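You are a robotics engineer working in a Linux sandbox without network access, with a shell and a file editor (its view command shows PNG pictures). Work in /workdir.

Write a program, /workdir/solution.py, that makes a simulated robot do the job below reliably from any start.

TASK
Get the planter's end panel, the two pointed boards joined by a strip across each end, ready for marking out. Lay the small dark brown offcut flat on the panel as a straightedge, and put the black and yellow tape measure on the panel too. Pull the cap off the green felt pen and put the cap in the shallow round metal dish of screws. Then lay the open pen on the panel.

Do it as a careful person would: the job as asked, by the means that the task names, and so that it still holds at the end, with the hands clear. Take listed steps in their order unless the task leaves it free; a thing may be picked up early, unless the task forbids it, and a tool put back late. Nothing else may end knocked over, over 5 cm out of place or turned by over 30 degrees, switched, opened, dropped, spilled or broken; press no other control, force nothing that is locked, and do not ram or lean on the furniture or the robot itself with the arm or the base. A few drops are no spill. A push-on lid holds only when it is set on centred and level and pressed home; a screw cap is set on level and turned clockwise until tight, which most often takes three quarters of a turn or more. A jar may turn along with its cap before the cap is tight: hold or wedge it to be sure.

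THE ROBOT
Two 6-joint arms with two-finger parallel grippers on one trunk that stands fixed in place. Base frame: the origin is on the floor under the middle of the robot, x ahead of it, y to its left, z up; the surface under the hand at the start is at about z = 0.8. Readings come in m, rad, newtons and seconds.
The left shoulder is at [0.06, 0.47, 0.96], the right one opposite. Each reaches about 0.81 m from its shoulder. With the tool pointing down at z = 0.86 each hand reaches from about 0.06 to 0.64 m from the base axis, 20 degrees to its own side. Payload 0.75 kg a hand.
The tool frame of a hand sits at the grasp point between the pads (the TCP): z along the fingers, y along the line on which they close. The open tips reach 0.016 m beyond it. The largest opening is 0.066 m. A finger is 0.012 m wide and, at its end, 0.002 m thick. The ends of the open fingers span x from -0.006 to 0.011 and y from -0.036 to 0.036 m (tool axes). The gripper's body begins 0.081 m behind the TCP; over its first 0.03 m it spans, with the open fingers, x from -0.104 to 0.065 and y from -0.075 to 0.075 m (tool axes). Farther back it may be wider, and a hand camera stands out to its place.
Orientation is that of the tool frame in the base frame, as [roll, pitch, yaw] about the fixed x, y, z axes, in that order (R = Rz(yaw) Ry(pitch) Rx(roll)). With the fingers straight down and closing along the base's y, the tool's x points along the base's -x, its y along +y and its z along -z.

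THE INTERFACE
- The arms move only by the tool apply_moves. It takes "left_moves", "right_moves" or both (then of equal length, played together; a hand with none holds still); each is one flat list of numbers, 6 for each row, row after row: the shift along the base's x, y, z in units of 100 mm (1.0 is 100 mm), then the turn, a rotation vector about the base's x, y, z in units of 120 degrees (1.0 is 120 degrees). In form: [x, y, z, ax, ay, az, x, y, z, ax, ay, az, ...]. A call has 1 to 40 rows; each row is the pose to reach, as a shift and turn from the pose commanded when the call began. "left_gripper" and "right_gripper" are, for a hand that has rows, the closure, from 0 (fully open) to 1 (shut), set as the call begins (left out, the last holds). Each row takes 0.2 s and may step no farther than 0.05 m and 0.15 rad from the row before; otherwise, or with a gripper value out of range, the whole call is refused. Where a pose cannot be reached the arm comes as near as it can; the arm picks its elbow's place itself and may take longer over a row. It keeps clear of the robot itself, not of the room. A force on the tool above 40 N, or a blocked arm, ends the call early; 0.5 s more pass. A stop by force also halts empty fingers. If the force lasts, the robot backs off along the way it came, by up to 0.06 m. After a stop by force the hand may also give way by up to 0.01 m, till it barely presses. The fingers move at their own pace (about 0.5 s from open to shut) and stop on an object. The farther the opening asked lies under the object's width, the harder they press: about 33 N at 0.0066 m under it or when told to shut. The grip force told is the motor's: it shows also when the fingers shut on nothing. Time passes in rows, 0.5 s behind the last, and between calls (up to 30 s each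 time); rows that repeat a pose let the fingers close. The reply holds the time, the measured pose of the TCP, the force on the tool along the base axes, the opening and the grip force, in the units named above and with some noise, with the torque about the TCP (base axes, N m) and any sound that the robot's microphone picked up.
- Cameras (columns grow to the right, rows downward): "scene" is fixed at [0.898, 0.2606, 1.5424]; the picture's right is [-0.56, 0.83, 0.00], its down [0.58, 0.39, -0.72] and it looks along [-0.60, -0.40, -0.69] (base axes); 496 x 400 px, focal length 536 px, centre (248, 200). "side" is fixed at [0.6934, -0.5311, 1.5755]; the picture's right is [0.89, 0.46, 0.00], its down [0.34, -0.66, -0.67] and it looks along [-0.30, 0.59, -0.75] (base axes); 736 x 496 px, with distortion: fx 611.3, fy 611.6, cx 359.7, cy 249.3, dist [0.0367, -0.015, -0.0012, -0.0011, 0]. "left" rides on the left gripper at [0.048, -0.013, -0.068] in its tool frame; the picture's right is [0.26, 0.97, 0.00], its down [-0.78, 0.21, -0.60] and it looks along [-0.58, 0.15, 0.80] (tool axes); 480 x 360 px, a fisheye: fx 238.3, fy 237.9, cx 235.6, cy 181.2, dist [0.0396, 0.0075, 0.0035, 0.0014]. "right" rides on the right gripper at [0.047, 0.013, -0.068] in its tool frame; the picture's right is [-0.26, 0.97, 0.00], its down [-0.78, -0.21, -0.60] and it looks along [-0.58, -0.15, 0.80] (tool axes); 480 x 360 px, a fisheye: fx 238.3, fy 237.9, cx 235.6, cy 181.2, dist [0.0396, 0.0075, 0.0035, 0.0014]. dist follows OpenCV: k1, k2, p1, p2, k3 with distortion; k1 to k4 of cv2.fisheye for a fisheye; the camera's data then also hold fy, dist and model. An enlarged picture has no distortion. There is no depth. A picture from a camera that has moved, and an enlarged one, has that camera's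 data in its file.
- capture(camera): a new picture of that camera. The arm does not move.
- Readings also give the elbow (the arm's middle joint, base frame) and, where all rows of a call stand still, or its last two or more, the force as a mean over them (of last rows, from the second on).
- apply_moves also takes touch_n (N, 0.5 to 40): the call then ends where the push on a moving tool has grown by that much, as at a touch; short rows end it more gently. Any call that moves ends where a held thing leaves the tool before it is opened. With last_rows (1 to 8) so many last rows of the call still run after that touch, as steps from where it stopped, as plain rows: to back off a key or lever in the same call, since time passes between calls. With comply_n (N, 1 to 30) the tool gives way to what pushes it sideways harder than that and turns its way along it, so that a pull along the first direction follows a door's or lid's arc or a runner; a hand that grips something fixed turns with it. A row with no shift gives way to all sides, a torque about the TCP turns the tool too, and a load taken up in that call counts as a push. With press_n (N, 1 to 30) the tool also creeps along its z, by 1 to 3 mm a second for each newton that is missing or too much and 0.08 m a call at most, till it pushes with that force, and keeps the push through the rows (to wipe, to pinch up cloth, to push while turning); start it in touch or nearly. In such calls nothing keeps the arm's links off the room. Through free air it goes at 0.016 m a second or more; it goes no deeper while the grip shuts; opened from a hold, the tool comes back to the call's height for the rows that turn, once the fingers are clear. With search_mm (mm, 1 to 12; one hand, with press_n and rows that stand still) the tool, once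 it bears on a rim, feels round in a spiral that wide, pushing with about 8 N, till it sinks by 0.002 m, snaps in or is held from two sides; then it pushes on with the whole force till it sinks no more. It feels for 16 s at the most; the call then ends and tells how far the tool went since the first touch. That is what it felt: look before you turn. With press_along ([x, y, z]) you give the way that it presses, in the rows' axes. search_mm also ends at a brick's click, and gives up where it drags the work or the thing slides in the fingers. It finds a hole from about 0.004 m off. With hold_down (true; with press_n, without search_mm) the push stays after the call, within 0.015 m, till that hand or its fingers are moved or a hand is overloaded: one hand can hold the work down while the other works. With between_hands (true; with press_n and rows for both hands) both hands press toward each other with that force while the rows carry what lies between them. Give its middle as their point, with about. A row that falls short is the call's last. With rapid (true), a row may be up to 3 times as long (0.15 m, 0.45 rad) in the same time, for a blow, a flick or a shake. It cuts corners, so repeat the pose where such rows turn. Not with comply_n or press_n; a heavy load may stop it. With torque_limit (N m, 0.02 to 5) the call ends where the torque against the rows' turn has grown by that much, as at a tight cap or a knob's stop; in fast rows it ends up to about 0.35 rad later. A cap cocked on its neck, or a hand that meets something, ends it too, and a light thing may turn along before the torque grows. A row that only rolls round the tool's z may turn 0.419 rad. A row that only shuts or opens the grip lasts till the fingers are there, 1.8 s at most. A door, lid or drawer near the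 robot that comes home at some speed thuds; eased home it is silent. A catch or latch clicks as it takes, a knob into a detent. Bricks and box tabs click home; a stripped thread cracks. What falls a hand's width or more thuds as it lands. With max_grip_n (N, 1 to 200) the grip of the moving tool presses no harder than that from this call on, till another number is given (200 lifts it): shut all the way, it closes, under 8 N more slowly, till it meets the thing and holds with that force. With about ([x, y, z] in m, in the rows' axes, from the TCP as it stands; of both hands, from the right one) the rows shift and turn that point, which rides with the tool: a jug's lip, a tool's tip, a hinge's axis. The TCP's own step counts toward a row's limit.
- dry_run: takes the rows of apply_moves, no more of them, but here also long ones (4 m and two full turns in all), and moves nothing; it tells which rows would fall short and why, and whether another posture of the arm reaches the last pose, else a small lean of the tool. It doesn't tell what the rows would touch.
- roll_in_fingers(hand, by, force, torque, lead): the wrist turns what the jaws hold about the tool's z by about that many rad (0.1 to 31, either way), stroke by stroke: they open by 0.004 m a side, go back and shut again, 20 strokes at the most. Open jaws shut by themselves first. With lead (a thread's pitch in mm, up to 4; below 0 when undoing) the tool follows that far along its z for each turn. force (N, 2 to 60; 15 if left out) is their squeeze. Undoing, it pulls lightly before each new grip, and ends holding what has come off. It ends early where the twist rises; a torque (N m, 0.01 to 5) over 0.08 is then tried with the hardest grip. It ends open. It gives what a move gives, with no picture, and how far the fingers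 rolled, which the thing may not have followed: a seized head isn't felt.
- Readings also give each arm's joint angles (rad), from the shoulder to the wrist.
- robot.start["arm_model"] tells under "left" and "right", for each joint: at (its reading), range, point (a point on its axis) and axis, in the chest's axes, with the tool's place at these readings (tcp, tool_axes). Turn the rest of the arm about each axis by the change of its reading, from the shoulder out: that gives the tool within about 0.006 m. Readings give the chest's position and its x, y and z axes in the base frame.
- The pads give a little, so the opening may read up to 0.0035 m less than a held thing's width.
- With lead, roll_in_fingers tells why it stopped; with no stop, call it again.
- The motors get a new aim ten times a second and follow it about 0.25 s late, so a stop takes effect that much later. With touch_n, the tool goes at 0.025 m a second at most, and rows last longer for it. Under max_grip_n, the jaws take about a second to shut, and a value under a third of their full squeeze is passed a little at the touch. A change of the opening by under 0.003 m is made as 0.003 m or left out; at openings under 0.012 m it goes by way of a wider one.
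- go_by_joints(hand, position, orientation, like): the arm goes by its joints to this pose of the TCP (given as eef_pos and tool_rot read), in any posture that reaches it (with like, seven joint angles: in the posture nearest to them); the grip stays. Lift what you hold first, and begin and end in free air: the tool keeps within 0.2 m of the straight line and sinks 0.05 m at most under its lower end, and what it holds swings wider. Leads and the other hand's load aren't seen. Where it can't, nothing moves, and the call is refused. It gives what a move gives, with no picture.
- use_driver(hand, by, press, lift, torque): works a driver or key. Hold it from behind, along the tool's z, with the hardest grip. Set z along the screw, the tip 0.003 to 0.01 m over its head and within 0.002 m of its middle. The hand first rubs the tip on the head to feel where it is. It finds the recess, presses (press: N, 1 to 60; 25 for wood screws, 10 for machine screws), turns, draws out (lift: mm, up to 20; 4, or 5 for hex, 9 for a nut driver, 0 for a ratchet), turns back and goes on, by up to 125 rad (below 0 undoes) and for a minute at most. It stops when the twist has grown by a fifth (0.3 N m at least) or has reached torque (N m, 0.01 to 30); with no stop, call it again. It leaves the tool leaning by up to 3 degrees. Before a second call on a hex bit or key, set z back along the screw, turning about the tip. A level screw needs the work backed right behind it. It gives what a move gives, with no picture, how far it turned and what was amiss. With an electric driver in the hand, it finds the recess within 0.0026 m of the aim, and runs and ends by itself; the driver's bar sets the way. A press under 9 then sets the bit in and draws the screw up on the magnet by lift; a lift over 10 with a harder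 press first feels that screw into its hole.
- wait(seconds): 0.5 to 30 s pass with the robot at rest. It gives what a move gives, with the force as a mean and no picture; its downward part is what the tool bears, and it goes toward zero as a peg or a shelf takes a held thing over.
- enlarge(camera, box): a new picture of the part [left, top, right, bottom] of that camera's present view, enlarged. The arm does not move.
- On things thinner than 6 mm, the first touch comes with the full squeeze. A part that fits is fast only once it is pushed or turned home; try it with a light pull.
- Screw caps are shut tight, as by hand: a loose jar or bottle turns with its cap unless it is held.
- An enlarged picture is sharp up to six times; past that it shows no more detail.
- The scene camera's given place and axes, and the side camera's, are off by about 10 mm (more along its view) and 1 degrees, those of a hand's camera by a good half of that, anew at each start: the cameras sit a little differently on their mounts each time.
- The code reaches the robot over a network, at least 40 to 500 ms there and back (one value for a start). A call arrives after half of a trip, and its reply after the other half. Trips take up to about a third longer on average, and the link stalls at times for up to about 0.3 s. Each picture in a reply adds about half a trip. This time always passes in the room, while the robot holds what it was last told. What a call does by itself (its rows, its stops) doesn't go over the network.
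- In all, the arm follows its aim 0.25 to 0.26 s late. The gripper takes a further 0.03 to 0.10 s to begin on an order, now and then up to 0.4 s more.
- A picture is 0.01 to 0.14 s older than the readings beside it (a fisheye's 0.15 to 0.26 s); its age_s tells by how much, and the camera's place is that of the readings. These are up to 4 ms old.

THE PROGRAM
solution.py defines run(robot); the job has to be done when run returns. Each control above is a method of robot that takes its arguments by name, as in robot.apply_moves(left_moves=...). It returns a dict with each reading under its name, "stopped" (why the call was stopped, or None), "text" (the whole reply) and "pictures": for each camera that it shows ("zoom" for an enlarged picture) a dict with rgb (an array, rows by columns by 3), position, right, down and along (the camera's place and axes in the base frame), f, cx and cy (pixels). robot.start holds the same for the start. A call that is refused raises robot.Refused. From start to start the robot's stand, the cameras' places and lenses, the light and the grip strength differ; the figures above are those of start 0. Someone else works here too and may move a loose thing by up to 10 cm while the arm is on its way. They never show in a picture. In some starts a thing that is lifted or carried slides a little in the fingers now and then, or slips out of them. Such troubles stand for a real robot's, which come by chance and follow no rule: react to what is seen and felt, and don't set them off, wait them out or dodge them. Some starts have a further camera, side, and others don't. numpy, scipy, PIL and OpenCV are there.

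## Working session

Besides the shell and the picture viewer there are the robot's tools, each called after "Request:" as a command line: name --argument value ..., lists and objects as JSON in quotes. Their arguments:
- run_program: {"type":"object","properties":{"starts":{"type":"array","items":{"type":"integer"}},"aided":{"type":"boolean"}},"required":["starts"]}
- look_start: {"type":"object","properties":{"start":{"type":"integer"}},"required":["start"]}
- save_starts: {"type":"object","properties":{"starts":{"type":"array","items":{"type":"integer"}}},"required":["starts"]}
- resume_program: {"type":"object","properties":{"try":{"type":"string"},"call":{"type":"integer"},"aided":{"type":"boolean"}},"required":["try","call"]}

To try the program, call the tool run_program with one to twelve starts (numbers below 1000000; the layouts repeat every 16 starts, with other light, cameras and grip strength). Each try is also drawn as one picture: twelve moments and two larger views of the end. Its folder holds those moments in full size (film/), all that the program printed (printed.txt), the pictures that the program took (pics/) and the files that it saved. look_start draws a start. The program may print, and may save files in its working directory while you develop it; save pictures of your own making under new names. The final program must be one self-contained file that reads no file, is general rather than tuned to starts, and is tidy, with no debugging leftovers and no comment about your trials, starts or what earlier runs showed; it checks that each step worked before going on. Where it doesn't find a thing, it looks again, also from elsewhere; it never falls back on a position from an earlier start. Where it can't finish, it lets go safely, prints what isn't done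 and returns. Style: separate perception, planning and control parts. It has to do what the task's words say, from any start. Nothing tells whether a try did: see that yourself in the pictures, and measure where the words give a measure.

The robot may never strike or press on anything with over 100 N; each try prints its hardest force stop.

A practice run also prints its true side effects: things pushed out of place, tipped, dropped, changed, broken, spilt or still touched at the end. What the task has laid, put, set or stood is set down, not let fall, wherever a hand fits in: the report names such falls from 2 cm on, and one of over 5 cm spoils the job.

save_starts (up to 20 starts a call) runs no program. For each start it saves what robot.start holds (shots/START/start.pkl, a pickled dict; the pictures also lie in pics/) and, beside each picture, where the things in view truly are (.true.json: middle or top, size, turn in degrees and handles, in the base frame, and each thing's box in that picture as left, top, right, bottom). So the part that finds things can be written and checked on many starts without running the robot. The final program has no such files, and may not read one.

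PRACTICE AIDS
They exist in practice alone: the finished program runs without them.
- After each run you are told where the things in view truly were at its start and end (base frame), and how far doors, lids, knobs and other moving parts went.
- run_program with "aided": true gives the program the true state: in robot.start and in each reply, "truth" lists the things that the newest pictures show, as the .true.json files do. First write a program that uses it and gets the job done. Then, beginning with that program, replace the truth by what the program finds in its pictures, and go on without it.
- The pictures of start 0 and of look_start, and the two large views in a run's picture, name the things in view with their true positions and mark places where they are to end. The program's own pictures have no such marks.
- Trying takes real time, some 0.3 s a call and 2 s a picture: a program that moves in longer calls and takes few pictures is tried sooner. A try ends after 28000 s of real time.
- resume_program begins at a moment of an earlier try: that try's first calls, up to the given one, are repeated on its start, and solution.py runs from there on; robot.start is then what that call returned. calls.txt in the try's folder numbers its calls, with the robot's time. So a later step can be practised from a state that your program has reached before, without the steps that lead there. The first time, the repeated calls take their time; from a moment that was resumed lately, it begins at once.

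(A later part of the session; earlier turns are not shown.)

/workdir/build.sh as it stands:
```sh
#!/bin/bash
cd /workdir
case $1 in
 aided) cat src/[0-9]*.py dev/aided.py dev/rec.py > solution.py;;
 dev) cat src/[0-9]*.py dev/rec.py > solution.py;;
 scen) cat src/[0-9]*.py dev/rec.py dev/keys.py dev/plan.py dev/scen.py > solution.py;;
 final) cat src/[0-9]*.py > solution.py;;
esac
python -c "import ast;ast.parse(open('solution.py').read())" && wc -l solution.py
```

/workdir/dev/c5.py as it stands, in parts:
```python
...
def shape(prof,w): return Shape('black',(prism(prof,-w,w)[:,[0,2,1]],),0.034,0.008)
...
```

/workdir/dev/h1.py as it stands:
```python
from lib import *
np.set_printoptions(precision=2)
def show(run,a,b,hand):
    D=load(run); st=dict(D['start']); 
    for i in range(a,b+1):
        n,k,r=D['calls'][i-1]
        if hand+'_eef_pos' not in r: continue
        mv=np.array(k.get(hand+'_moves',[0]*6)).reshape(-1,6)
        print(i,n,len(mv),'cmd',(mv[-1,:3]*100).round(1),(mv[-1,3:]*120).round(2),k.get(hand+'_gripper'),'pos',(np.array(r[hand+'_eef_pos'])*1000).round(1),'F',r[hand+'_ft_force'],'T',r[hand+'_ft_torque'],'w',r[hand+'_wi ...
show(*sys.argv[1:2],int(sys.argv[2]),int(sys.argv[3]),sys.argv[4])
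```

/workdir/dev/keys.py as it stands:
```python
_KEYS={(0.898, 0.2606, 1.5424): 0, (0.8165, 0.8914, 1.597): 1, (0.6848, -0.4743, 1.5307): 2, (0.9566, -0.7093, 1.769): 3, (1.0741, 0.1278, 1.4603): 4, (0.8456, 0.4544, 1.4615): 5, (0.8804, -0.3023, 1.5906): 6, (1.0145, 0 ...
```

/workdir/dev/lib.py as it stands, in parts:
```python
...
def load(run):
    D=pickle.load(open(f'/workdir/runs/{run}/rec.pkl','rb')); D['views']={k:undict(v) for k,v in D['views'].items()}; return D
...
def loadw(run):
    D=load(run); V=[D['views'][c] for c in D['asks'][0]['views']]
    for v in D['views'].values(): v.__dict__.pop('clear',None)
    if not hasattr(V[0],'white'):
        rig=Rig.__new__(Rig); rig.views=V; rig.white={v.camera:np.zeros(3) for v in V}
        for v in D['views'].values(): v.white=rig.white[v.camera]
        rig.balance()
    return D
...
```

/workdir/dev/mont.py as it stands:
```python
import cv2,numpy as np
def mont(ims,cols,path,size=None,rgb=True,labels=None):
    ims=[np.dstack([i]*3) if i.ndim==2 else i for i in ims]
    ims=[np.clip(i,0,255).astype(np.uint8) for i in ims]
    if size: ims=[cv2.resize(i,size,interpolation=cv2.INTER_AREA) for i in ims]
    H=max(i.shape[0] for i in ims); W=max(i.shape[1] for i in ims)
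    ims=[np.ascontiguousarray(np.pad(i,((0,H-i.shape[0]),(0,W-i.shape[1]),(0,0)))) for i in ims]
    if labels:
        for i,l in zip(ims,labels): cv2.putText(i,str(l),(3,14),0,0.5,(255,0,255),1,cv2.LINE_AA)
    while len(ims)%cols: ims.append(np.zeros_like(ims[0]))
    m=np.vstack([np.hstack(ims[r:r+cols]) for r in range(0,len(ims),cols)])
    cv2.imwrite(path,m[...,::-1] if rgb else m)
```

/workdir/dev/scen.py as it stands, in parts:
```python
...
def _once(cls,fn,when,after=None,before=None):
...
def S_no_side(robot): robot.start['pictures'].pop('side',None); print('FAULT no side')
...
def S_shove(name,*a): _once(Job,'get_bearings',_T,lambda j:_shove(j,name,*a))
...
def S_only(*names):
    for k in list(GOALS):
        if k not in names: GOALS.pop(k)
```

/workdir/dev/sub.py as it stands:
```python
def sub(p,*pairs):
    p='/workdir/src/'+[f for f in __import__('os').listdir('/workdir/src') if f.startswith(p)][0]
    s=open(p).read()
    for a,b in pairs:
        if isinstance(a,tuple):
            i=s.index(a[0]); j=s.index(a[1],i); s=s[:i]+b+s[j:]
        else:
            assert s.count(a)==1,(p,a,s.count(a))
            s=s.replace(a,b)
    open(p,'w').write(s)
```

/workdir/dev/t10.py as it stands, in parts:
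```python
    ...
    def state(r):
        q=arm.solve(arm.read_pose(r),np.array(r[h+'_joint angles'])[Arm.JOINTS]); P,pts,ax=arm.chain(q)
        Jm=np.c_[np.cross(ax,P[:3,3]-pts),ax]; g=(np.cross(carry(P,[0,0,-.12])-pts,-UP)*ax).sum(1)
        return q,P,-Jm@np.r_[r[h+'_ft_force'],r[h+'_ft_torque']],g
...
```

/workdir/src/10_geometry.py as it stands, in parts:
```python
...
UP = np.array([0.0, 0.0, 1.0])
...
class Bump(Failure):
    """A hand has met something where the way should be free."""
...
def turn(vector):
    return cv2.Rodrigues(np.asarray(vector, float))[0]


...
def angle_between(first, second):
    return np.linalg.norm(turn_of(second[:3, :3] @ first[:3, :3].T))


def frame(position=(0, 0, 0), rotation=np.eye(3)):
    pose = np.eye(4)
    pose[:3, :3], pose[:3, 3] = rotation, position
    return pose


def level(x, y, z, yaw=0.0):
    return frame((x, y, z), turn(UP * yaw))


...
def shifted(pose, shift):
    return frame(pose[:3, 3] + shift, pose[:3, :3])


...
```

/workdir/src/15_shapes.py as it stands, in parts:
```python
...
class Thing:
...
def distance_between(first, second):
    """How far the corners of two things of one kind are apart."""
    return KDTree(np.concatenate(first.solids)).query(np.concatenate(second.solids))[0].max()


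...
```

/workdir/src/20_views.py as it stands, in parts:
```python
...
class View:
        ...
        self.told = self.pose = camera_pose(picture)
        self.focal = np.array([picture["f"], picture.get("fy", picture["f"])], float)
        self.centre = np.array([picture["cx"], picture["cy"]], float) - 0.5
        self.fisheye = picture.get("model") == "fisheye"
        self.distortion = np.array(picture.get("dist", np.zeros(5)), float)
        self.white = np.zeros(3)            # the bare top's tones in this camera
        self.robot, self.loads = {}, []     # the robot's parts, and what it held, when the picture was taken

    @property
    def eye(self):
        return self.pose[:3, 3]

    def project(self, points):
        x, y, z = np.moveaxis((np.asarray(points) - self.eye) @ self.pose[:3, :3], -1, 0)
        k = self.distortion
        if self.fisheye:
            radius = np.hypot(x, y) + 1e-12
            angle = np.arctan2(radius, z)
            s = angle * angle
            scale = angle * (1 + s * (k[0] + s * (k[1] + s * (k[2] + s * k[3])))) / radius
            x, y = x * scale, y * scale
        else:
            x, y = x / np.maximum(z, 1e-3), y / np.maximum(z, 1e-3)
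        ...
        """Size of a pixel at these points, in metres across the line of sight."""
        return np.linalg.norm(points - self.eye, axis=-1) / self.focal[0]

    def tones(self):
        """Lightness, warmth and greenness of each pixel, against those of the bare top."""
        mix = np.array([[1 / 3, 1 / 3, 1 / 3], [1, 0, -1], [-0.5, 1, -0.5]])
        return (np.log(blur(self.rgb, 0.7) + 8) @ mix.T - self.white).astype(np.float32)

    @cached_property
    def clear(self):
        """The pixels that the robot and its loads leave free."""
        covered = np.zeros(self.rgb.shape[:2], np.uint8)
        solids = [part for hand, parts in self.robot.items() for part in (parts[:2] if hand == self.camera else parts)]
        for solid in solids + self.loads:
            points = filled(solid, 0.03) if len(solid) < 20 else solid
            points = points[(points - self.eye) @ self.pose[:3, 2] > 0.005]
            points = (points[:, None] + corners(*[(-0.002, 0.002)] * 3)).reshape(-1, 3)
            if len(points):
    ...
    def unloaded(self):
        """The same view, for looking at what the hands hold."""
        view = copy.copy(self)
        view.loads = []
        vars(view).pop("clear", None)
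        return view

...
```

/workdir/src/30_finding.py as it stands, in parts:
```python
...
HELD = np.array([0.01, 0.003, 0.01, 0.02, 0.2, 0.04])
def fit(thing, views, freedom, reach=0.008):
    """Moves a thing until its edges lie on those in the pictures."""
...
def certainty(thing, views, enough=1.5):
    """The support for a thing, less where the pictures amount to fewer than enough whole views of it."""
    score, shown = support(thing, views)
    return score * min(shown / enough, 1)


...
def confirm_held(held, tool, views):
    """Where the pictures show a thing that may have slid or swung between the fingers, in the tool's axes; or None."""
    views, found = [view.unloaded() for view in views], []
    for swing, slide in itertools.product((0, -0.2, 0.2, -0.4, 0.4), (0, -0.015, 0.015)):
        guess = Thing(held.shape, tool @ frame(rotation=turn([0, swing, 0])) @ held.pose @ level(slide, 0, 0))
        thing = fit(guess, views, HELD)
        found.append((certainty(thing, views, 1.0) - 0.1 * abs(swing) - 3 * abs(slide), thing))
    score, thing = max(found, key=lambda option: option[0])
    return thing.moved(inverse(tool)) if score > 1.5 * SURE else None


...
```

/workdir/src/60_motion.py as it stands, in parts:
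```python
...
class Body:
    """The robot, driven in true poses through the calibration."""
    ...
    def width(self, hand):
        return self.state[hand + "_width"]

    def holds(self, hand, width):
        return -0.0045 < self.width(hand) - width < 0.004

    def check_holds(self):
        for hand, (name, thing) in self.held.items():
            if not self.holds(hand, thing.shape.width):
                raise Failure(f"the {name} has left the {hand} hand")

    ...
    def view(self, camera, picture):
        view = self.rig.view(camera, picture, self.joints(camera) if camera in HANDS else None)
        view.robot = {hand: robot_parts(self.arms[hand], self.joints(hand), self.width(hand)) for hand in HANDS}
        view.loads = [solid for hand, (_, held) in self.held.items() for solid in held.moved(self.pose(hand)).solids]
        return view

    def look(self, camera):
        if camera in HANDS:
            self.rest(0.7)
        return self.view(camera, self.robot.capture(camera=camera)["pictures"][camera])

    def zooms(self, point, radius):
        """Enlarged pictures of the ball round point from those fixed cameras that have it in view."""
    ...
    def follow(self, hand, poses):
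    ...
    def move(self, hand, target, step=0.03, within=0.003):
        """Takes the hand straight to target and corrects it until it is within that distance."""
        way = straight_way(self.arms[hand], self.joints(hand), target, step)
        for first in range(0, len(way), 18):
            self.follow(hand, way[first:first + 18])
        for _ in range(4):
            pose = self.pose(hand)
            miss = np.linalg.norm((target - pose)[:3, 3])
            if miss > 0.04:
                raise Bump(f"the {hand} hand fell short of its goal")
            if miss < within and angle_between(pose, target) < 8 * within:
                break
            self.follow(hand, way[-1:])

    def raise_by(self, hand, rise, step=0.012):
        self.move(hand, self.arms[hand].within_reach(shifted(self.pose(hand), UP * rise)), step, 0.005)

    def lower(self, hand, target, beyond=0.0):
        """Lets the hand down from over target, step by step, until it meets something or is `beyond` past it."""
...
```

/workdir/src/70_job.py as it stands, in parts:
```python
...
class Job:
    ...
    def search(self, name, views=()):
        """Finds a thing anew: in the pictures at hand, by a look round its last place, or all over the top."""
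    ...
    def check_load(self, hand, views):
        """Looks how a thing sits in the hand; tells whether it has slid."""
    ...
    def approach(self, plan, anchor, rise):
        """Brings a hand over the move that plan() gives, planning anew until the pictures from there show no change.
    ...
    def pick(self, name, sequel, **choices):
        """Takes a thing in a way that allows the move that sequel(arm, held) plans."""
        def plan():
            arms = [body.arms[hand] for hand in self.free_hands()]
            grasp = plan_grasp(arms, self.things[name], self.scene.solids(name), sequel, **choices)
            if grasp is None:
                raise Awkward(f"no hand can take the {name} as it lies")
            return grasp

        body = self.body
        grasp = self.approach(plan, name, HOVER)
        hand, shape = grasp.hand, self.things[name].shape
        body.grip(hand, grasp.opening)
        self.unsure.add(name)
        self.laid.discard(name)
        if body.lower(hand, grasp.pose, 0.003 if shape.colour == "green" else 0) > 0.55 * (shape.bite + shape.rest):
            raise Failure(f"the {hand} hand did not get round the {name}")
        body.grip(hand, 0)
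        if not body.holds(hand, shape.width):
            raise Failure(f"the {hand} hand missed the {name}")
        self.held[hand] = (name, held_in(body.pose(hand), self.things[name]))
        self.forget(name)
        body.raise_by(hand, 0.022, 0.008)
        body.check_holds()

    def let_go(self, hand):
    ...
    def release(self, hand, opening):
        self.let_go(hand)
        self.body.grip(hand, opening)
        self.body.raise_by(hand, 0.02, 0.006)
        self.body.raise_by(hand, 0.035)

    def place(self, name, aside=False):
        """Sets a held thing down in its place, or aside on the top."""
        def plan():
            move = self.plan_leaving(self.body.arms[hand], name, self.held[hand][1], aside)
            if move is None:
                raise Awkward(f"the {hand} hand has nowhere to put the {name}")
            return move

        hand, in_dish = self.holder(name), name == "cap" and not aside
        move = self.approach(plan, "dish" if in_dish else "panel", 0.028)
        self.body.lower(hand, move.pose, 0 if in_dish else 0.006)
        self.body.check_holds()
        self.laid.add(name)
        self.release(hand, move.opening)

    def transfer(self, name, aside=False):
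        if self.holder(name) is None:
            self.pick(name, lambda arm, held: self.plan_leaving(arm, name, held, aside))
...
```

View /tmp/i1.png

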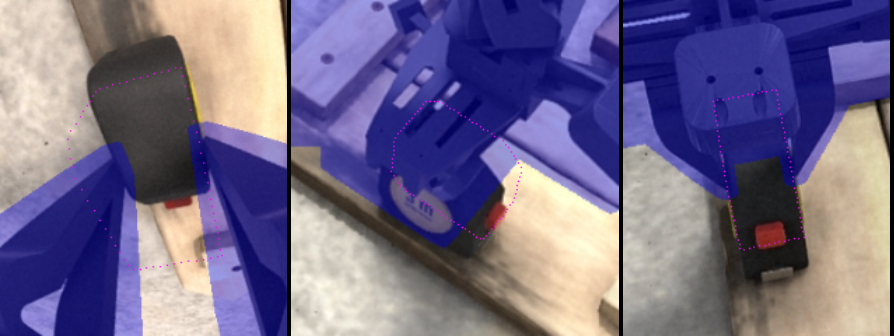

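```bash
cd /workdir/dev; python h1.py 022_start2 60 66 right | cut -c1-150; python - <<'E'
import pickle,glob,numpy as np
F=[]
for f in sorted(glob.glob('/workdir/runs/02[012]_*/rec.pkl')):
    D=pickle.load(open(f,'rb'))
    for i,(n,k,r) in enumerate(D['calls']):
        for h in('left','right'):
            if n=='apply_moves' and h+'_moves' in k: F.append((r[h+'_ft_force'][2],f[14:25],i+1,h,r[h+'_eef_pos'],r[h+'_width'],h+'_gripper' in k))
z=np.array([f[0] for f in F]); print(len(z),np.percentile(z,[50,90,99,99.9]))
hi=sorted([f for f in F if f[4][2]>0.875 and not f[1].startswith(('022_start2','021_start11'))],reverse=True)[:12]
for f in hi: print(f)
print()
for f in sorted([f for f in F if not f[1].startswith(('022_start2','021_start11')) and not f[6]],reverse=True)[:14]: print(f)
E
```

```text
60 apply_moves 2 cmd [0. 0. 0.] [0. 0. 0.] 1.0 pos [ 442.  -199.7  831. ] F [10.7, 7.3, 10.1] T [-0.25, 0.63, 0.01] w 0.0333 q [35.8 32.  88.5 -1.3 59
61 apply_moves 5 cmd [ 4.   3.7 37.1] [ 1.17 -1.66  0.04] None pos [ 439.7 -201.2  842.6] F [-0.4, -0.3, -9.9] T [0.2, -0.39, 0.03] w 0.0333 q [35.8 3
62 apply_moves 2 cmd [ 2.2  0.7 10.6] [ 0.41 -0.83  0.05] None pos [ 442.5 -200.   853.5] F [-2.7, -1.6, -11.5] T [0.32, -0.32, -0.06] w 0.0333 q [35.
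63 apply_moves 14 cmd [ 88.5 -31.9  -3.7] [  1.94   1.23 -59.84] None pos [ 532.4 -228.6  865.4] F [-22.3, -11.0, -3.2] T [0.14, -0.43, 0.07] w 0.0333
64 apply_moves 2 cmd [-2.6 -2.2 -9.2] [-0.22  0.97  0.  ] None pos [ 533.4 -228.8  865.3] F [8.7, 5.7, 9.1] T [-0.34, 0.27, 0.05] w 0.0333 q [27.5 40.
65 apply_moves 2 cmd [-1.3 -0.8 -6.3] [-0.03  0.7   0.1 ] None pos [ 533.5 -228.8  864.9] F [11.2, 6.4, 16.9] T [-0.26, 0.38, -0.03] w 0.0333 q [27.4 
66 apply_moves 2 cmd [-2.2  0.8 -5.9] [-0.44  0.53  0.04] None pos [ 533.5 -228.8  864.8] F [8.0, 3.7, 18.5] T [0.02, 0.41, 0.03] w 0.0333 q [27.4 40.
5049 [ 0.4     6.2    10.5    25.5856]
(8.6, '021_start41', 99, 'right', [0.4384, -0.2555, 0.8825], 0.066, False)
(7.7, '021_start9/', 272, 'right', [0.4639, -0.0809, 0.8855], 0.0655, False)
(7.7, '020_start30', 1, 'left', [0.2993, 0.497, 1.0443], 0.0661, False)
(7.6, '021_start12', 181, 'right', [0.4432, -0.259, 0.884], 0.066, False)
(7.4, '021_start9/', 96, 'right', [0.4394, -0.2544, 0.8844], 0.066, False)
(7.4, '021_start38', 99, 'right', [0.4447, -0.2518, 0.8838], 0.0659, False)
(7.3, '020_start38', 104, 'right', [0.4427, -0.2545, 0.8819], 0.0659, False)
(7.2, '020_start34', 1, 'left', [0.2989, 0.4981, 1.0441], 0.066, False)
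(7.1, '022_start1/', 155, 'right', [0.4413, -0.2748, 0.8863], 0.066, False)
(7.0, '021_start41', 2, 'right', [0.3006, -0.498, 1.045], 0.066, False)
(6.9, '021_start8/', 195, 'left', [0.2575, 0.2465, 0.9239], 0.066, False)
(6.9, '020_start28', 100, 'right', [0.4391, -0.2589, 0.8813], 0.066, False)

(13.0, '021_start9/', 257, 'right', [0.4298, -0.0812, 0.8416], 0.0, False)
(12.6, '021_start40', 212, 'right', [0.4251, -0.0221, 0.8352], 0.0075, False)
(12.6, '020_start34', 228, 'right', [0.4261, -0.0233, 0.8366], 0.0075, False)
(12.5, '021_start9/', 303, 'right', [0.4658, -0.0802, 0.8357], 0.0075, False)
(12.4, '022_start1/', 72, 'right', [0.4411, -0.2751, 0.831], 0.0334, False)
(12.4, '020_start30', 133, 'right', [0.5271, -0.0824, 0.8511], 0.0333, False)
(12.0, '020_start35', 121, 'left', [0.457, -0.0126, 0.836], 0.049, False)
(11.9, '021_start12', 315, 'right', [0.4362, -0.099, 0.8338], 0.0076, False)
(11.8, '022_start6/', 237, 'left', [0.4416, 0.0833, 0.8191], 0.0309, False)
(11.8, '021_start12', 120, 'left', [0.4437, -0.0198, 0.8554], 0.0, False)
(11.7, '021_start38', 222, 'right', [0.4338, -0.0756, 0.839], 0.0076, False)
(11.6, '022_start0/', 223, 'right', [0.4417, 0.0524, 0.8163], 0.0076, False)
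(11.6, '020_start35', 313, 'right', [0.4238, -0.0635, 0.8388], 0.0076, False)
(11.5, '021_start9/', 286, 'right', [0.468, -0.0813, 0.8359], 0.0296, False)
```

```bash
cd /workdir; python - <<'E'
import sys; sys.path.insert(0,'dev')
from sub import sub
sub('30',
(("""    views, found = [view.unloaded() for view in views], []
""","""    score, thing = max(found, key=lambda option: option[0])
    return thing.moved"""),
"""    views, found = [view.unloaded() for view in views], []
    slips = [*itertools.product((0, -0.2, 0.2, -0.4, 0.4), (0, -0.015, 0.015), (0,)),
             *itertools.product((0,), (0,), np.arange(0.009, held.shape.overlap, 0.008))]
    for swing, slide, sag in slips:
        pose = tool @ frame(rotation=turn([0, swing, 0])) @ held.pose @ level(slide, 0, -sag)
        thing = fit(Thing(held.shape, pose), views, HELD)
        found.append((certainty(thing, views, 1.0) - 0.1 * abs(swing) - 3 * abs(slide) - 2 * sag, thing))
"""))
sub('15',
("""    @cached_property
    def underside(self):""","""    @property
    def overlap(self):
        \"\"\"How far the fingertips reach down from its top.\"\"\"
        return self.rest + self.bite

    @cached_property
    def underside(self):"""))
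sub('60',
("""    def holds(self, hand, width):""","""    def presses(self, hand):
        return self.state[hand + "_ft_force"][2] > 14

    def holds(self, hand, width):"""),
(("""        for _ in range(4):
            pose = self.pose(hand)
            miss""","""    def raise_by"""),
"""        height = np.inf
        for _ in range(4):
            pose = self.pose(hand)
            miss = np.linalg.norm((target - pose)[:3, 3])
            if miss < within and angle_between(pose, target) < 8 * within:
                break
            stalled, height = pose[2, 3] > max(target[2, 3] + 0.002, height - 0.001), pose[2, 3]
            if miss > 0.04 or stalled and self.presses(hand):
                raise Bump(f"the {hand} hand fell short of its goal")
            self.follow(hand, way[-1:])

"""))
sub('70',
("""> 0.55 * (shape.bite + shape.rest):""","""> 0.55 * shape.overlap:"""),
("""        body.raise_by(hand, 0.022, 0.008)
        body.check_holds()
""","""        body.raise_by(hand, max(0.022, shape.overlap), 0.008)
        body.check_holds()
        self.check_load(hand, [body.look(hand)] + body.zooms(grasp.pose[:3, 3], 0.2))
"""),
("""        move = self.approach(plan, "dish" if in_dish else "panel", 0.028)
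        self.body.lower(hand, move.pose, 0 if in_dish else 0.006)
""","""        try:
            move = self.approach(plan, "dish" if in_dish else "panel", 0.028)
            self.body.lower(hand, move.pose, 0 if in_dish else 0.006)
        except Bump:
            if self.body.presses(hand):     # it hangs lower than was thought and already stands on something
                self.release(hand, self.body.width(hand) + 0.01)
            raise
"""))
E
cd dev; cat > i2.py <<'E'
from lib import *
for run in sys.argv[1:]:
    D=loadw(run)
    for i,a in enumerate(D['asks']):
        if a['fn']!='confirm_held': continue
        held=thing(a['args'][0]); tool=a['args'][1]; t0=time.time()
        out=confirm_held(held,tool,[D['views'][c] for c in a['views']]); old=thing(a['out'])
        d=lambda x: 'None' if x is None else '%.1f'%(1000*distance_between(held,x))
        if d(old)!=d(out): print(run,i,a['args'][0][0],'old',d(old),'new',d(out),None if out is None else (tool[:3,:3]@(out.middle-held.middle)*1000),'%.1fs'%(time.time()-t0))
E
python i2.py $(cd ../runs; ls -d 02[012]_*)
```

```text
Traceback (most recent call last):
  File "/workdir/dev/i2.py", line 3, in <module>
    D=loadw(run)
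  File "/workdir/dev/lib.py", line 14, in loadw
    D=load(run); V=[D['views'][c] for c in D['asks'][0]['views']]
  File "/workdir/dev/lib.py", line 9, in load
    D=pickle.load(open(f'/workdir/runs/{run}/rec.pkl','rb')); D['views']={k:undict(v) for k,v in D['views'].items()}; return D
                  ~~~~^^^^^^^^^^^^^^^^^^^^^^^^^^^^^^^^^^^^^
FileNotFoundError: [Errno 2] No such file or directory: '/workdir/runs/020_start29/rec.pkl'
```

```bash
cd /workdir/dev; python i2.py $(cd ../runs; ls -d 02[012]_* | grep -v start29)
```

```text
020_start31 58 CAP old 7.2 new 3.9 [-1.8 -0.3 -2.8] 0.2s
020_start31 64 CAP old 0.9 new 2.2 [-0.8 -0.5 -1.2] 0.2s
020_start39 60 CAP old None new 4.7 [ 0.1  0.5 -4.1] 0.2s
021_start10 61 CAP old 2.6 new 3.9 [-2.4 -1.  -2.4] 0.2s
021_start38 58 CAP old 1.0 new 2.6 [ 0.2  0.2 -1.9] 0.2s
021_start42 33 TAPE_STANDING old 5.1 new 4.9 [-1.  -0.4  1.1] 0.4s
021_start42 77 BARREL old 4.8 new 4.6 [ 1.4 -0.2 -2.7] 0.3s
022_start2 14 TAPE_STANDING old None new 28.6 [ -8.3   0.3 -27.1] 0.3s
022_start2 20 TAPE_STANDING old None new 28.3 [ -8.    0.1 -26.7] 0.3s
022_start2 41 OFFCUT old 13.9 new 14.0 [  0.8  -0.1 -12.9] 0.5s
```

```bash
cd /workdir; cat > dev/plan.py <<'E'
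_PLAN={2:'Job.check_load=lambda *a:False;S_shove("tape",.09,-.03,-60);S_only("tape")',8:'S_only("tape")',14:'S_only("tape")',15:'S_only("cap","open pen")',13:'S_only("tape")'}
E
./build.sh scen; awk 'length>120{print FILENAME": "FNR": "length}' src/*.py; grep -h 'confirm_held' runs/0{10,11,15,17,20,21,22}_*/log.txt | python -c "
import sys,re
import collections
c=collections.Counter()
for l in sys.stdin:
    k=l.split()[3]; m=re.search(r'd=([\d.]+)',l); c[k,'None' if not m else '<5' if float(m[1])<5 else '<8' if float(m[1])<8 else 'big']+=1
print(sorted(c.items()))"; grep -H 'confirm_held' runs/0{10,11,15,17,20,21,22}_*/log.txt | grep -E 'd=([89]|[0-9][0-9])\.|(TAPE|OFFCUT).*None' | cut -c6-140
```

```text
1970 solution.py
[(('BARREL', '<5'), 57), (('BARREL', '<8'), 11), (('CAP', '<5'), 26), (('CAP', '<8'), 13), (('CAP', 'None'), 32), (('OFFCUT', '<5'), 57), (('OFFCUT', '<8'), 4), (('OFFCUT', 'big'), 6), (('PEN', '<5'), 58), (('PEN', '<8'), 3), (('PEN', 'big'), 1), (('TAPE_STANDING', '<5'), 55), (('TAPE_STANDING', '<8'), 1), (('TAPE_STANDING', 'None'), 4), (('TAPE_STANDING', 'big'), 2)]
010_start12/log.txt:  [112] #28 confirm_held TAPE_STANDING 3 -> TAPE_STANDING [ 9.1 -0.4 22.7] yaw -179.3 pitch 25 c=0.00 d=15.9 s=0.59
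011_start18/log.txt:  [116] #28 confirm_held TAPE_STANDING 3 -> TAPE_STANDING [ 8.8 -0.5 15.9] yaw -178.1 pitch 31 c=0.00 d=10.5 s=0.63
011_start22/log.txt:  [74] #18 confirm_held OFFCUT 3 -> OFFCUT [ 7.9 -1.5 11.7] yaw -1.0 pitch -47 c=0.00 d=12.5 s=0.65/1.6 0.5s
011_start22/log.txt:  [129] #40 confirm_held TAPE_STANDING 3 -> None s=0.43/1.6 0.3s
011_start26/log.txt:  [75] #12 confirm_held OFFCUT 3 -> OFFCUT [ 7.5  0.8 13. ] yaw 1.2 pitch -38 c=0.00 d=8.1 s=0.75/1.6 0.5s
015_start25/log.txt:  [133] #35 confirm_held TAPE_STANDING 3 -> None s=0.42/0.9 0.2s
017_start11/log.txt:  [200] #63 confirm_held PEN 4 -> PEN [-37.7   0.9  38.4] yaw 178.6 pitch 34 c=0.00 d=8.6 s=0.85/2.5 0.6s
020_start33/log.txt:  [77] #21 confirm_held OFFCUT 3 -> OFFCUT [14.3 -0.5  3.1] yaw -0.8 pitch -36 c=0.00 d=10.1 s=0.84/1.3 0.5s
022_start0/log.txt:  [68] #14 confirm_held OFFCUT 3 -> OFFCUT [ 9.5 -0.7 11.3] yaw -0.2 pitch -38 c=0.00 d=8.9 s=0.78/1.5 0.6s
022_start2/log.txt:  [80] #14 confirm_held TAPE_STANDING 3 -> None s=0.38/1.1 0.3s
022_start2/log.txt:  [92] #20 confirm_held TAPE_STANDING 3 -> None s=0.36/1.1 0.3s
022_start2/log.txt:  [148] #41 confirm_held OFFCUT 3 -> OFFCUT [ 7.3 -0.2 16.8] yaw -0.7 pitch -29 c=0.00 d=13.9 s=0.63/1.7 0.6s
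022_start2/log.txt:  [154] #47 confirm_held OFFCUT 3 -> OFFCUT [ 8.9  0.4 20.7] yaw -0.4 pitch -25 c=0.00 d=8.5 s=0.79/1.8 0.6s
```

Request:
run_program --starts '[2,8,13,14,15,18]'

```text
start 2: the program ran to its end; ended at 256 s after 154 calls; force stops 0; side effects: none; picture: runs/023_start2/film.png
truly, at the start (base frame, m): dark offcut middle [0.5, 0.15, 0.81], turned -90.0 degrees; planter end panel middle [0.52, -0.02, 0.819], turned 0.0 degrees; tape measure middle [0.44, -0.2, 0.827], turned 0.0 degrees; felt pen middle [0.32, 0.192, 0.804], turned -91.0 degrees; tape lock middle [0.478, -0.2, 0.833], slid to -0.0 (shut 0.0, open 0.008); tape hook middle [0.45, -0.2, 0.806], slid to -0.0 (shut 0.0, open 0.056); pen cap middle [0.261, 0.192, 0.805], turned -91.0 degrees
truly, at the end (base frame, m): dark offcut middle [0.5, 0.15, 0.81], turned -90.0 degrees; planter end panel middle [0.52, -0.02, 0.819], turned 0.0 degrees; tape measure middle [0.529, -0.084, 0.845], turned 0.0 degrees; felt pen middle [0.32, 0.192, 0.804], turned -91.0 degrees; wood screw middle [0.467, 0.301, 0.807], turned 168.0 degrees; wood screw middle [0.455, 0.299, 0.807], turned -12.0 degrees; wood screw middle [0.486, 0.301, 0.807], turned 168.0 degrees; wood screw middle [0.474, 0.299, 0.807], turned -12.0 degrees; screw dish middle [0.48, 0.3, 0.808], turned -90.0 degrees; wood screw middle [0.505, 0.301, 0.807], turned 168.0 degrees; wood screw middle [0.493, 0.299, 0.807], turned -12.0 degrees; pen cap middle [0.261, 0.192, 0.805], turned -91.0 degrees; wood chip middle [0.619, 0.417, 0.801], turned 25.0 degrees; short batten middle [0.663, -0.553, 0.827], turned 0.0 degrees; pointed picket middle [0.619, -0.716, 0.809], turned -90.0 degrees
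truly, parts that move: tape lock slides from 0 (shut) to 8 (open) mm: -0 at the start, -0 to -0 on the way, -0 at the end; tape hook slides from 0 (shut) to 56 (open) mm: -0 at the start, -0 to -0 on the way, -0 at the end; brown screw box left flap turns from 0 (shut) to 110 (open) degrees: 6 at the start, 6 to 6 on the way, 6 at the end; brown screw box lid turns from 0 (shut) to 170 (open) degrees: 177.2 at the start, 177.2 to 177.2 on the way, 177.2 at the end; brown screw box lock tab turns from -89 (shut) to 110 (open) degrees: 22 at the start, 22 to 22 on the way, 22 at the end; brown screw box right flap turns from 0 (shut) to 110 (open) degrees: 14 at the start, 14 to 14 on the way, 14 at the end
[0] FAULT plan
[81] FAULT shoved
[154] Done: the panel is ready for marking out
154 calls

start 8: the program ran to its end; ended at 241 s after 115 calls; force stops 0; side effects: none; picture: runs/023_start8/film.png
truly, at the start (base frame, m): dark offcut middle [0.5, 0.15, 0.81], turned -90.0 degrees; planter end panel middle [0.52, -0.02, 0.819], turned 0.0 degrees; tape measure middle [0.44, -0.2, 0.827], turned 0.0 degrees; felt pen middle [0.32, 0.192, 0.804], turned -91.0 degrees; tape lock middle [0.478, -0.2, 0.833], slid to -0.0 (shut 0.0, open 0.008); tape hook middle [0.45, -0.2, 0.806], slid to -0.0 (shut 0.0, open 0.056); pen cap middle [0.261, 0.192, 0.805], turned -91.0 degrees; wood screw middle [0.455, 0.299, 0.807], turned -12.0 degrees; wood screw middle [0.474, 0.299, 0.807], turned -12.0 degrees; wood screw middle [0.467, 0.301, 0.807], turned 168.0 degrees; screw dish middle [0.48, 0.3, 0.808], turned -90.0 degrees; wood screw middle [0.493, 0.299, 0.807], turned -12.0 degrees; wood screw middle [0.486, 0.301, 0.807], turned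 168.0 degrees; wood screw middle [0.505, 0.301, 0.807], turned 168.0 degrees; brown screw box left flap middle [0.648, 0.214, 0.91], turned to 6.0 degrees (shut 0.0, open 110.0)
truly, at the end (base frame, m): dark offcut middle [0.5, 0.15, 0.81], turned -90.0 degrees; planter end panel middle [0.52, -0.02, 0.819], turned 0.0 degrees; tape measure middle [0.528, -0.083, 0.845], turned 0.0 degrees; felt pen middle [0.32, 0.192, 0.804], turned -91.0 degrees; wood screw middle [0.467, 0.301, 0.807], turned 168.0 degrees; wood screw middle [0.455, 0.299, 0.807], turned -12.0 degrees; wood screw middle [0.486, 0.301, 0.807], turned 168.0 degrees; wood screw middle [0.474, 0.299, 0.807], turned -12.0 degrees; screw dish middle [0.48, 0.3, 0.808], turned -90.0 degrees; wood screw middle [0.505, 0.301, 0.807], turned 168.0 degrees; wood screw middle [0.493, 0.299, 0.807], turned -12.0 degrees; pen cap middle [0.261, 0.192, 0.805], turned -91.0 degrees; wood chip middle [0.619, 0.417, 0.801], turned 25.0 degrees; short batten middle [0.663, -0.553, 0.827], turned 0.0 degrees; pointed picket middle [0.619, -0.716, 0.809], turned -90.0 degrees
truly, parts that move: tape lock slides from 0 (shut) to 8 (open) mm: -0 at the start, -0 to -0 on the way, -0 at the end; tape hook slides from 0 (shut) to 56 (open) mm: -0 at the start, -0 to -0 on the way, -0 at the end; brown screw box left flap turns from 0 (shut) to 110 (open) degrees: 6 at the start, 6 to 6 on the way, 6 at the end; brown screw box lid turns from 0 (shut) to 170 (open) degrees: 177.2 at the start, 177.2 to 177.2 on the way, 177.2 at the end; brown screw box lock tab turns from -89 (shut) to 110 (open) degrees: 22 at the start, 22 to 22 on the way, 22 at the end; brown screw box right flap turns from 0 (shut) to 110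 (open) degrees: 14 at the start, 14 to 14 on the way, 14 at the end
[0] FAULT plan
[115] Done: the panel is ready for marking out
115 calls

start 13: the program ran to its end; ended at 195 s after 109 calls; force stops 0; side effects: none; picture: runs/023_start13/film.png
truly, at the start (base frame, m): dark offcut middle [0.55, 0.15, 0.81], turned -90.0 degrees; planter end panel middle [0.57, -0.02, 0.819], turned 0.0 degrees; tape measure middle [0.49, -0.2, 0.827], turned 0.0 degrees; felt pen middle [0.37, 0.192, 0.804], turned -91.0 degrees; tape lock middle [0.528, -0.2, 0.833], slid to -0.0 (shut 0.0, open 0.008); pen cap middle [0.311, 0.192, 0.805], turned -91.0 degrees
truly, at the end (base frame, m): dark offcut middle [0.55, 0.15, 0.81], turned -90.0 degrees; planter end panel middle [0.57, -0.02, 0.819], turned 0.0 degrees; tape measure middle [0.578, -0.083, 0.845], turned 0.0 degrees; felt pen middle [0.37, 0.192, 0.804], turned -91.0 degrees; wood screw middle [0.517, 0.301, 0.807], turned 168.0 degrees; wood screw middle [0.505, 0.299, 0.807], turned -12.0 degrees; wood screw middle [0.524, 0.299, 0.807], turned -12.0 degrees; wood screw middle [0.536, 0.301, 0.807], turned 168.0 degrees; screw dish middle [0.53, 0.3, 0.808], turned -90.0 degrees; pen cap middle [0.311, 0.192, 0.805], turned -91.0 degrees; wood screw middle [0.543, 0.299, 0.807], turned -12.0 degrees; wood screw middle [0.555, 0.301, 0.807], turned 168.0 degrees; wood chip middle [0.669, 0.417, 0.801], turned 25.0 degrees
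truly, parts that move: tape lock slides from 0 (shut) to 8 (open) mm: -0 at the start, -0 to -0 on the way, -0 at the end; brown screw box left flap turns from 0 (shut) to 110 (open) degrees: 6 at the start, 6 to 6 on the way, 6 at the end; brown screw box lock tab turns from -89 (shut) to 110 (open) degrees: 22 at the start, 22 to 22 on the way, 22 at the end; brown screw box lid turns from 0 (shut) to 170 (open) degrees: 177.2 at the start, 177.2 to 177.2 on the way, 177.2 at the end; tape hook slides from 0 (shut) to 56 (open) mm: -0 at the start, -0 to -0 on the way, -0 at the end; brown screw box right flap turns from 0 (shut) to 110 (open) degrees: 14 at the start, 14 to 14 on the way, 14 at the end
[0] FAULT plan
[109] Done: the panel is ready for marking out
109 calls

start 14: the program ran to its end; ended at 216 s after 114 calls; force stops 0; side effects: none; picture: runs/023_start14/film.png
truly, at the start (base frame, m): dark offcut middle [0.5, 0.15, 0.81], turned -90.0 degrees; planter end panel middle [0.52, -0.02, 0.819], turned 0.0 degrees; tape measure middle [0.44, -0.2, 0.827], turned 0.0 degrees; felt pen middle [0.32, 0.192, 0.804], turned -91.0 degrees; pen cap middle [0.261, 0.192, 0.805], turned -91.0 degrees; wood screw middle [0.455, 0.299, 0.807], turned -12.0 degrees; wood screw middle [0.474, 0.299, 0.807], turned -12.0 degrees; wood screw middle [0.467, 0.301, 0.807], turned 168.0 degrees; screw dish middle [0.48, 0.3, 0.808], turned -90.0 degrees; wood screw middle [0.493, 0.299, 0.807], turned -12.0 degrees; wood screw middle [0.486, 0.301, 0.807], turned 168.0 degrees; wood screw middle [0.505, 0.301, 0.807], turned 168.0 degrees; tape lock middle [0.478, -0.2, 0.833], slid to -0.0 (shut 0.0, open 0.008); brown screw box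 left flap middle [0.648, 0.214, 0.91], turned to 6.0 degrees (shut 0.0, open 110.0); tape hook middle [0.45, -0.2, 0.806], slid to -0.0 (shut 0.0, open 0.056); brown screw box lock tab middle [0.703, 0.163, 0.912], turned to 22.0 degrees (shut -89.0, open 110.0)
truly, at the end (base frame, m): dark offcut middle [0.5, 0.15, 0.81], turned -90.0 degrees; planter end panel middle [0.52, -0.02, 0.819], turned 0.0 degrees; tape measure middle [0.528, -0.083, 0.845], turned 0.0 degrees; felt pen middle [0.32, 0.192, 0.804], turned -91.0 degrees; wood screw middle [0.467, 0.301, 0.807], turned 168.0 degrees; wood screw middle [0.455, 0.299, 0.807], turned -12.0 degrees; wood screw middle [0.486, 0.301, 0.807], turned 168.0 degrees; wood screw middle [0.474, 0.299, 0.807], turned -12.0 degrees; screw dish middle [0.48, 0.3, 0.808], turned -90.0 degrees; wood screw middle [0.505, 0.301, 0.807], turned 168.0 degrees; wood screw middle [0.493, 0.299, 0.807], turned -12.0 degrees; pen cap middle [0.261, 0.192, 0.805], turned -91.0 degrees; wood chip middle [0.619, 0.417, 0.801], turned 25.0 degrees; short batten middle [0.663, -0.553, 0.827], turned 0.0 degrees
truly, parts that move: tape lock slides from 0 (shut) to 8 (open) mm: -0 at the start, -0 to -0 on the way, -0 at the end; brown screw box left flap turns from 0 (shut) to 110 (open) degrees: 6 at the start, 6 to 6 on the way, 6 at the end; tape hook slides from 0 (shut) to 56 (open) mm: -0 at the start, -0 to -0 on the way, -0 at the end; brown screw box lock tab turns from -89 (shut) to 110 (open) degrees: 22 at the start, 22 to 22 on the way, 22 at the end; brown screw box lid turns from 0 (shut) to 170 (open) degrees: 177.2 at the start, 177.2 to 177.2 on the way, 177.2 at the end; brown screw box right flap turns from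 0 (shut) to 110 (open) degrees: 14 at the start, 14 to 14 on the way, 14 at the end
[0] FAULT plan
[114] Done: the panel is ready for marking out
114 calls

start 15: the program ran to its end; ended at 301 s after 155 calls; force stops 0; side effects: none; picture: runs/023_start15/film.png
truly, at the start (base frame, m): dark offcut middle [0.5, 0.1, 0.81], turned -90.0 degrees; planter end panel middle [0.52, -0.07, 0.819], turned 0.0 degrees; tape measure middle [0.44, -0.25, 0.827], turned 0.0 degrees; felt pen middle [0.32, 0.142, 0.804], turned -91.0 degrees; pen cap middle [0.261, 0.142, 0.805], turned -91.0 degrees; tape lock middle [0.478, -0.25, 0.833], slid to -0.0 (shut 0.0, open 0.008); wood screw middle [0.455, 0.249, 0.807], turned -12.0 degrees; tape hook middle [0.45, -0.25, 0.806], slid to -0.0 (shut 0.0, open 0.056); wood screw middle [0.474, 0.249, 0.807], turned -12.0 degrees; wood screw middle [0.467, 0.251, 0.807], turned 168.0 degrees; screw dish middle [0.48, 0.25, 0.808], turned -90.0 degrees; wood screw middle [0.493, 0.249, 0.807], turned -12.0 degrees; wood screw middle [0.486, 0.251, 0.807], turned 168.0 degrees; wood screw middle [0.505, 0.251, 0.807], turned 168.0 degrees; brown screw box left flap middle [0.648, 0.164, 0.91], turned to 6.0 degrees (shut 0.0, open 110.0); wood chip middle [0.628, -0.222, 0.801], turned -30.0 degrees
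truly, at the end (base frame, m): dark offcut middle [0.5, 0.1, 0.81], turned -90.0 degrees; planter end panel middle [0.52, -0.07, 0.819], turned 0.0 degrees; tape measure middle [0.44, -0.25, 0.827], turned 0.0 degrees; felt pen middle [0.465, -0.074, 0.822], turned 90.0 degrees; pen cap middle [0.48, 0.276, 0.809], turned -89.0 degrees; tape lock middle [0.478, -0.25, 0.833], slid to -0.0 (shut 0.0, open 0.008); tape hook middle [0.45, -0.25, 0.806], slid to -0.0 (shut 0.0, open 0.056); wood screw middle [0.467, 0.251, 0.807], turned 168.0 degrees; wood screw middle [0.455, 0.249, 0.807], turned -12.0 degrees; wood screw middle [0.486, 0.251, 0.807], turned 168.0 degrees; wood screw middle [0.474, 0.249, 0.807], turned -12.0 degrees; screw dish middle [0.48, 0.25, 0.808], turned -90.0 degrees; wood screw middle [0.505, 0.251, 0.807], turned 168.0 degrees; wood screw middle [0.493, 0.249, 0.807], turned -12.0 degrees; wood chip middle [0.619, 0.367, 0.801], turned 25.0 degrees; short batten middle [0.663, -0.604, 0.827], turned 0.0 degrees
truly, parts that move: tape lock slides from 0 (shut) to 8 (open) mm: -0 at the start, -0 to -0 on the way, -0 at the end; tape hook slides from 0 (shut) to 56 (open) mm: -0 at the start, -0 to -0 on the way, -0 at the end; brown screw box left flap turns from 0 (shut) to 110 (open) degrees: 6 at the start, 6 to 6 on the way, 6 at the end; brown screw box lid turns from 0 (shut) to 170 (open) degrees: 177.2 at the start, 177.2 to 177.2 on the way, 177.2 at the end; brown screw box lock tab turns from -89 (shut) to 110 (open) degrees: 22 at the start, 22 to 22 on the way, 22 at the end
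[0] FAULT plan
[155] Done: the panel is ready for marking out
155 calls

start 18: the program ran to its end; ended at 446 s after 298 calls; force stops 0; side effects: none; picture: runs/023_start18/film.png
truly, at the start (base frame, m): dark offcut middle [0.5, 0.15, 0.81], turned -90.0 degrees; planter end panel middle [0.52, -0.02, 0.819], turned 0.0 degrees; tape measure middle [0.44, -0.2, 0.827], turned 0.0 degrees; felt pen middle [0.32, 0.192, 0.804], turned -91.0 degrees; pen cap middle [0.261, 0.192, 0.805], turned -91.0 degrees; tape lock middle [0.478, -0.2, 0.833], slid to -0.0 (shut 0.0, open 0.008); tape hook middle [0.45, -0.2, 0.806], slid to -0.0 (shut 0.0, open 0.056); wood screw middle [0.455, 0.299, 0.807], turned -12.0 degrees; wood screw middle [0.474, 0.299, 0.807], turned -12.0 degrees; wood screw middle [0.467, 0.301, 0.807], turned 168.0 degrees; screw dish middle [0.48, 0.3, 0.808], turned -90.0 degrees; wood screw middle [0.493, 0.299, 0.807], turned -12.0 degrees; wood screw middle [0.486, 0.301, 0.807], turned 168.0 degrees; wood screw middle [0.505, 0.301, 0.807], turned 168.0 degrees; brown screw box left flap middle [0.648, 0.214, 0.91], turned to 6.0 degrees (shut 0.0, open 110.0); wood chip middle [0.628, -0.172, 0.801], turned -30.0 degrees
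truly, at the end (base frame, m): dark offcut middle [0.453, 0.034, 0.829], turned 0.0 degrees; planter end panel middle [0.52, -0.02, 0.819], turned 0.0 degrees; tape measure middle [0.528, -0.083, 0.845], turned 0.0 degrees; felt pen middle [0.465, -0.026, 0.822], turned 90.0 degrees; pen cap middle [0.474, 0.327, 0.809], turned -80.0 degrees; wood screw middle [0.467, 0.301, 0.807], turned 168.0 degrees; wood screw middle [0.455, 0.299, 0.807], turned -12.0 degrees; wood screw middle [0.486, 0.301, 0.807], turned 168.0 degrees; wood screw middle [0.474, 0.299, 0.807], turned -12.0 degrees; screw dish middle [0.48, 0.3, 0.808], turned -90.0 degrees; wood screw middle [0.505, 0.301, 0.807], turned 168.0 degrees; wood screw middle [0.493, 0.299, 0.807], turned -12.0 degrees; short batten middle [0.663, -0.553, 0.827], turned 0.0 degrees
truly, parts that move: tape lock slides from 0 (shut) to 8 (open) mm: -0 at the start, -0 to -0 on the way, -0 at the end; tape hook slides from 0 (shut) to 56 (open) mm: -0 at the start, -0 to -0 on the way, -0 at the end; brown screw box left flap turns from 0 (shut) to 110 (open) degrees: 6 at the start, 6 to 6 on the way, 6 at the end; brown screw box lid turns from 0 (shut) to 170 (open) degrees: 177.2 at the start, 177.2 to 177.2 on the way, 177.2 at the end; brown screw box lock tab turns from -89 (shut) to 110 (open) degrees: 22 at the start, 22 to 22 on the way, 22 at the end; brown screw box right flap turns from 0 (shut) to 110 (open) degrees: 14 at the start, 14 to 14 on the way, 14 at the end
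[120] the right hand was stopped: stopped in row 8 (right hand): the held thing left the tool; the commanded pose is now the m
[298] Done: the panel is ready for marking out
298 calls
```

```bash
cd /workdir; cat >> dev/scen.py <<'E'
def _hang(j,h,sag):
    n,t=j.held[h]; j.held[h]=(n,Thing(t.shape,t.pose@level(0,0,sag))); print('FAULT hangs',sag)
def S_sag(sag,when,blind):
    g=Body.lower; st=[0]
    def f(b,h,t,*a):
        if not st[0]: st[0]=1; t=shifted(t,UP*sag)
        elif st[0]==1 and when=='lower': st[0]=2; t=shifted(t,-UP*sag); print('FAULT lower',sag)
        return g(b,h,t,*a)
    Body.lower=f
    if blind: Job.check_load=lambda *a:False
    if when=='lift': _once(Job,'check_load',_T,before=lambda j,h,*a:_hang(j,h,sag))
E
cat > dev/plan.py <<'E'
_PLAN={0:'S_sag(.026,"lift",0);S_only("tape")',1:'S_sag(.026,"lift",1);S_only("tape")',2:'S_sag(.027,"lower",0);S_only("tape")',3:'S_sag(.03,"lift",1);S_only("tape")',4:'S_sag(.03,"lift",0);S_no_side(robot);S_only("tape")',5:'S_sag(.012,"lift",1);S_only("offcut")'}
E
./build.sh scen; grep -A30 'left the tool' runs/023_start18/log.txt | grep -v '!call\|follow' | cut -c1-150 | head -12;  grep -B12 -m1 'left the tool' runs/023_start18/log.txt | cut -c1-150
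```

```text
1981 solution.py
the right hand was stopped: stopped in row 8 (right hand): the held thing left the tool; the commanded pose is now the measured one; trying again
[122] move right [ 511. -106.  895.] yaw 0 lean 31 miss [-1.3 -1.1 -4.6] 0.7deg n=1 F=[-0.5, -2.8, -7.7] w=0.0 t=207.3
[123] move right [ 510. -107.  939.] yaw 0 lean 30 miss [-0.6 -0.9 -1.3] 0.1deg n=1 F=[-3.7, -2.8, -9.8] w=0.0 t=209.2
[124] move right [ 453. -122.  995.] yaw 4 lean 1 miss [ 0.4 -0.3  5.9] 0.8deg n=1 F=[-21.6, -19.7, -9.6] w=0.0 t=211.5
[125] grip right [ 453. -122.  995.] yaw 4 lean 1  n=1 F=[9.9, 9.4, 4.7] w=0.0659 t=213.7
[128] move right [ 510. -160.  934.] yaw 74 lean 10 miss [ 0.   1.4 -1.6] 1.0deg n=1 F=[6.1, 4.6, 7.1] w=0.0659 t=219.4
[129] move right [ 510. -163.  916.] yaw 74 lean 10 miss [-0.  -1.5 -0.7] 0.3deg n=1 F=[3.9, 4.3, 6.6] w=0.0659 t=220.5
  [133] #35 find tape 4 -> TAPE_STANDING [ 497.  -149.4  827. ] yaw 14.5 pitch -0 c=0.65 s=0.66/3.7 1.4s
  [133] #36 confirm PANEL 4 -> PANEL [520.8 -19.  800. ] yaw 0.1 pitch 0 c=0.59 d=0.9 s=0.59/2.9 0.1s
  [133] #39 confirm PEN 4 -> PEN [314.8 193.2 805.2] yaw -0.6 pitch -0 c=0.79 d=0.9 s=0.82/0.7 0.0s
  [133] #40 confirm OFFCUT 4 -> OFFCUT [454.6  35.2 829.5] yaw 0.2 pitch 0 c=0.78 d=0.9 s=0.73/3.0 0.1s
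  [133] #41 confirm TAPE_STANDING 4 -> TAPE_STANDING [ 497.  -149.4  827. ] yaw 14.5 pitch -0 c=0.65 d=0.0 s=0.65/3.7 0.0s
[101] move right [ 442. -198.  882.] yaw -0 lean 30 miss [0.1 0.8 1.3] 0.4deg n=1 F=[3.9, 3.3, 5.8] w=0.0659 t=186.7
  [105] #28 confirm PANEL 3 -> PANEL [521.1 -18.9 800. ] yaw 0.1 pitch 0 c=0.59 d=0.9 s=0.57/1.6 0.2s
  [105] #31 confirm TAPE_STANDING 3 -> TAPE_STANDING [ 441.5 -198.   827. ] yaw 0.6 pitch 0 c=0.70 d=1.1 s=0.63/2.8 0.0s
  [105] #33 confirm OFFCUT 3 -> OFFCUT [454.8  35.4 829.5] yaw -0.1 pitch 0 c=0.78 d=0.9 s=0.70/2.0 0.0s
[106] grip right [ 441. -197.  881.] yaw 0 lean 30  n=1 F=[-2.8, -3.1, 3.3] w=0.056 t=189.4
    follow [107] right 4 held=None err [0.4 0.3 0. ] 0.3
[107] move right [ 442. -198.  856.] yaw 1 lean 30 miss [0.4 0.3 0. ] 0.3deg n=1 F=[3.2, 3.6, 6.0] w=0.056 t=191.2
[112] lower right [ 441. -197.  835.] yaw 1 lean 30 miss [-0.7  0.7 -0.8] 0.2deg n=6 F=[2.9, 3.2, 5.8] w=0.056 t=196.0
[113] grip right [ 441. -197.  835.] yaw 1 lean 30  n=1 F=[3.8, 6.2, 8.1] w=0.0333 t=197.2
    follow [114] right 6 held=tape err [-3.2 -2.5 -8.6] 0.7
[115] move right [ 442. -197.  871.] yaw 1 lean 30 miss [0.4 0.5 0.9] 0.4deg n=2 F=[-2.2, -2.4, -11.4] w=0.0333 t=200.1
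  [119] #34 confirm_held TAPE_STANDING 3 -> TAPE_STANDING [2.1 0.2 6.8] yaw 179.4 pitch 30 c=0.00 d=1.7 s=0.62/1.6 0.4s
  !call 120 stopped in row 8 (right hand): the held thing left the tool; the commanded pose is now the measured one stopped in row 8 (right hand): the
```

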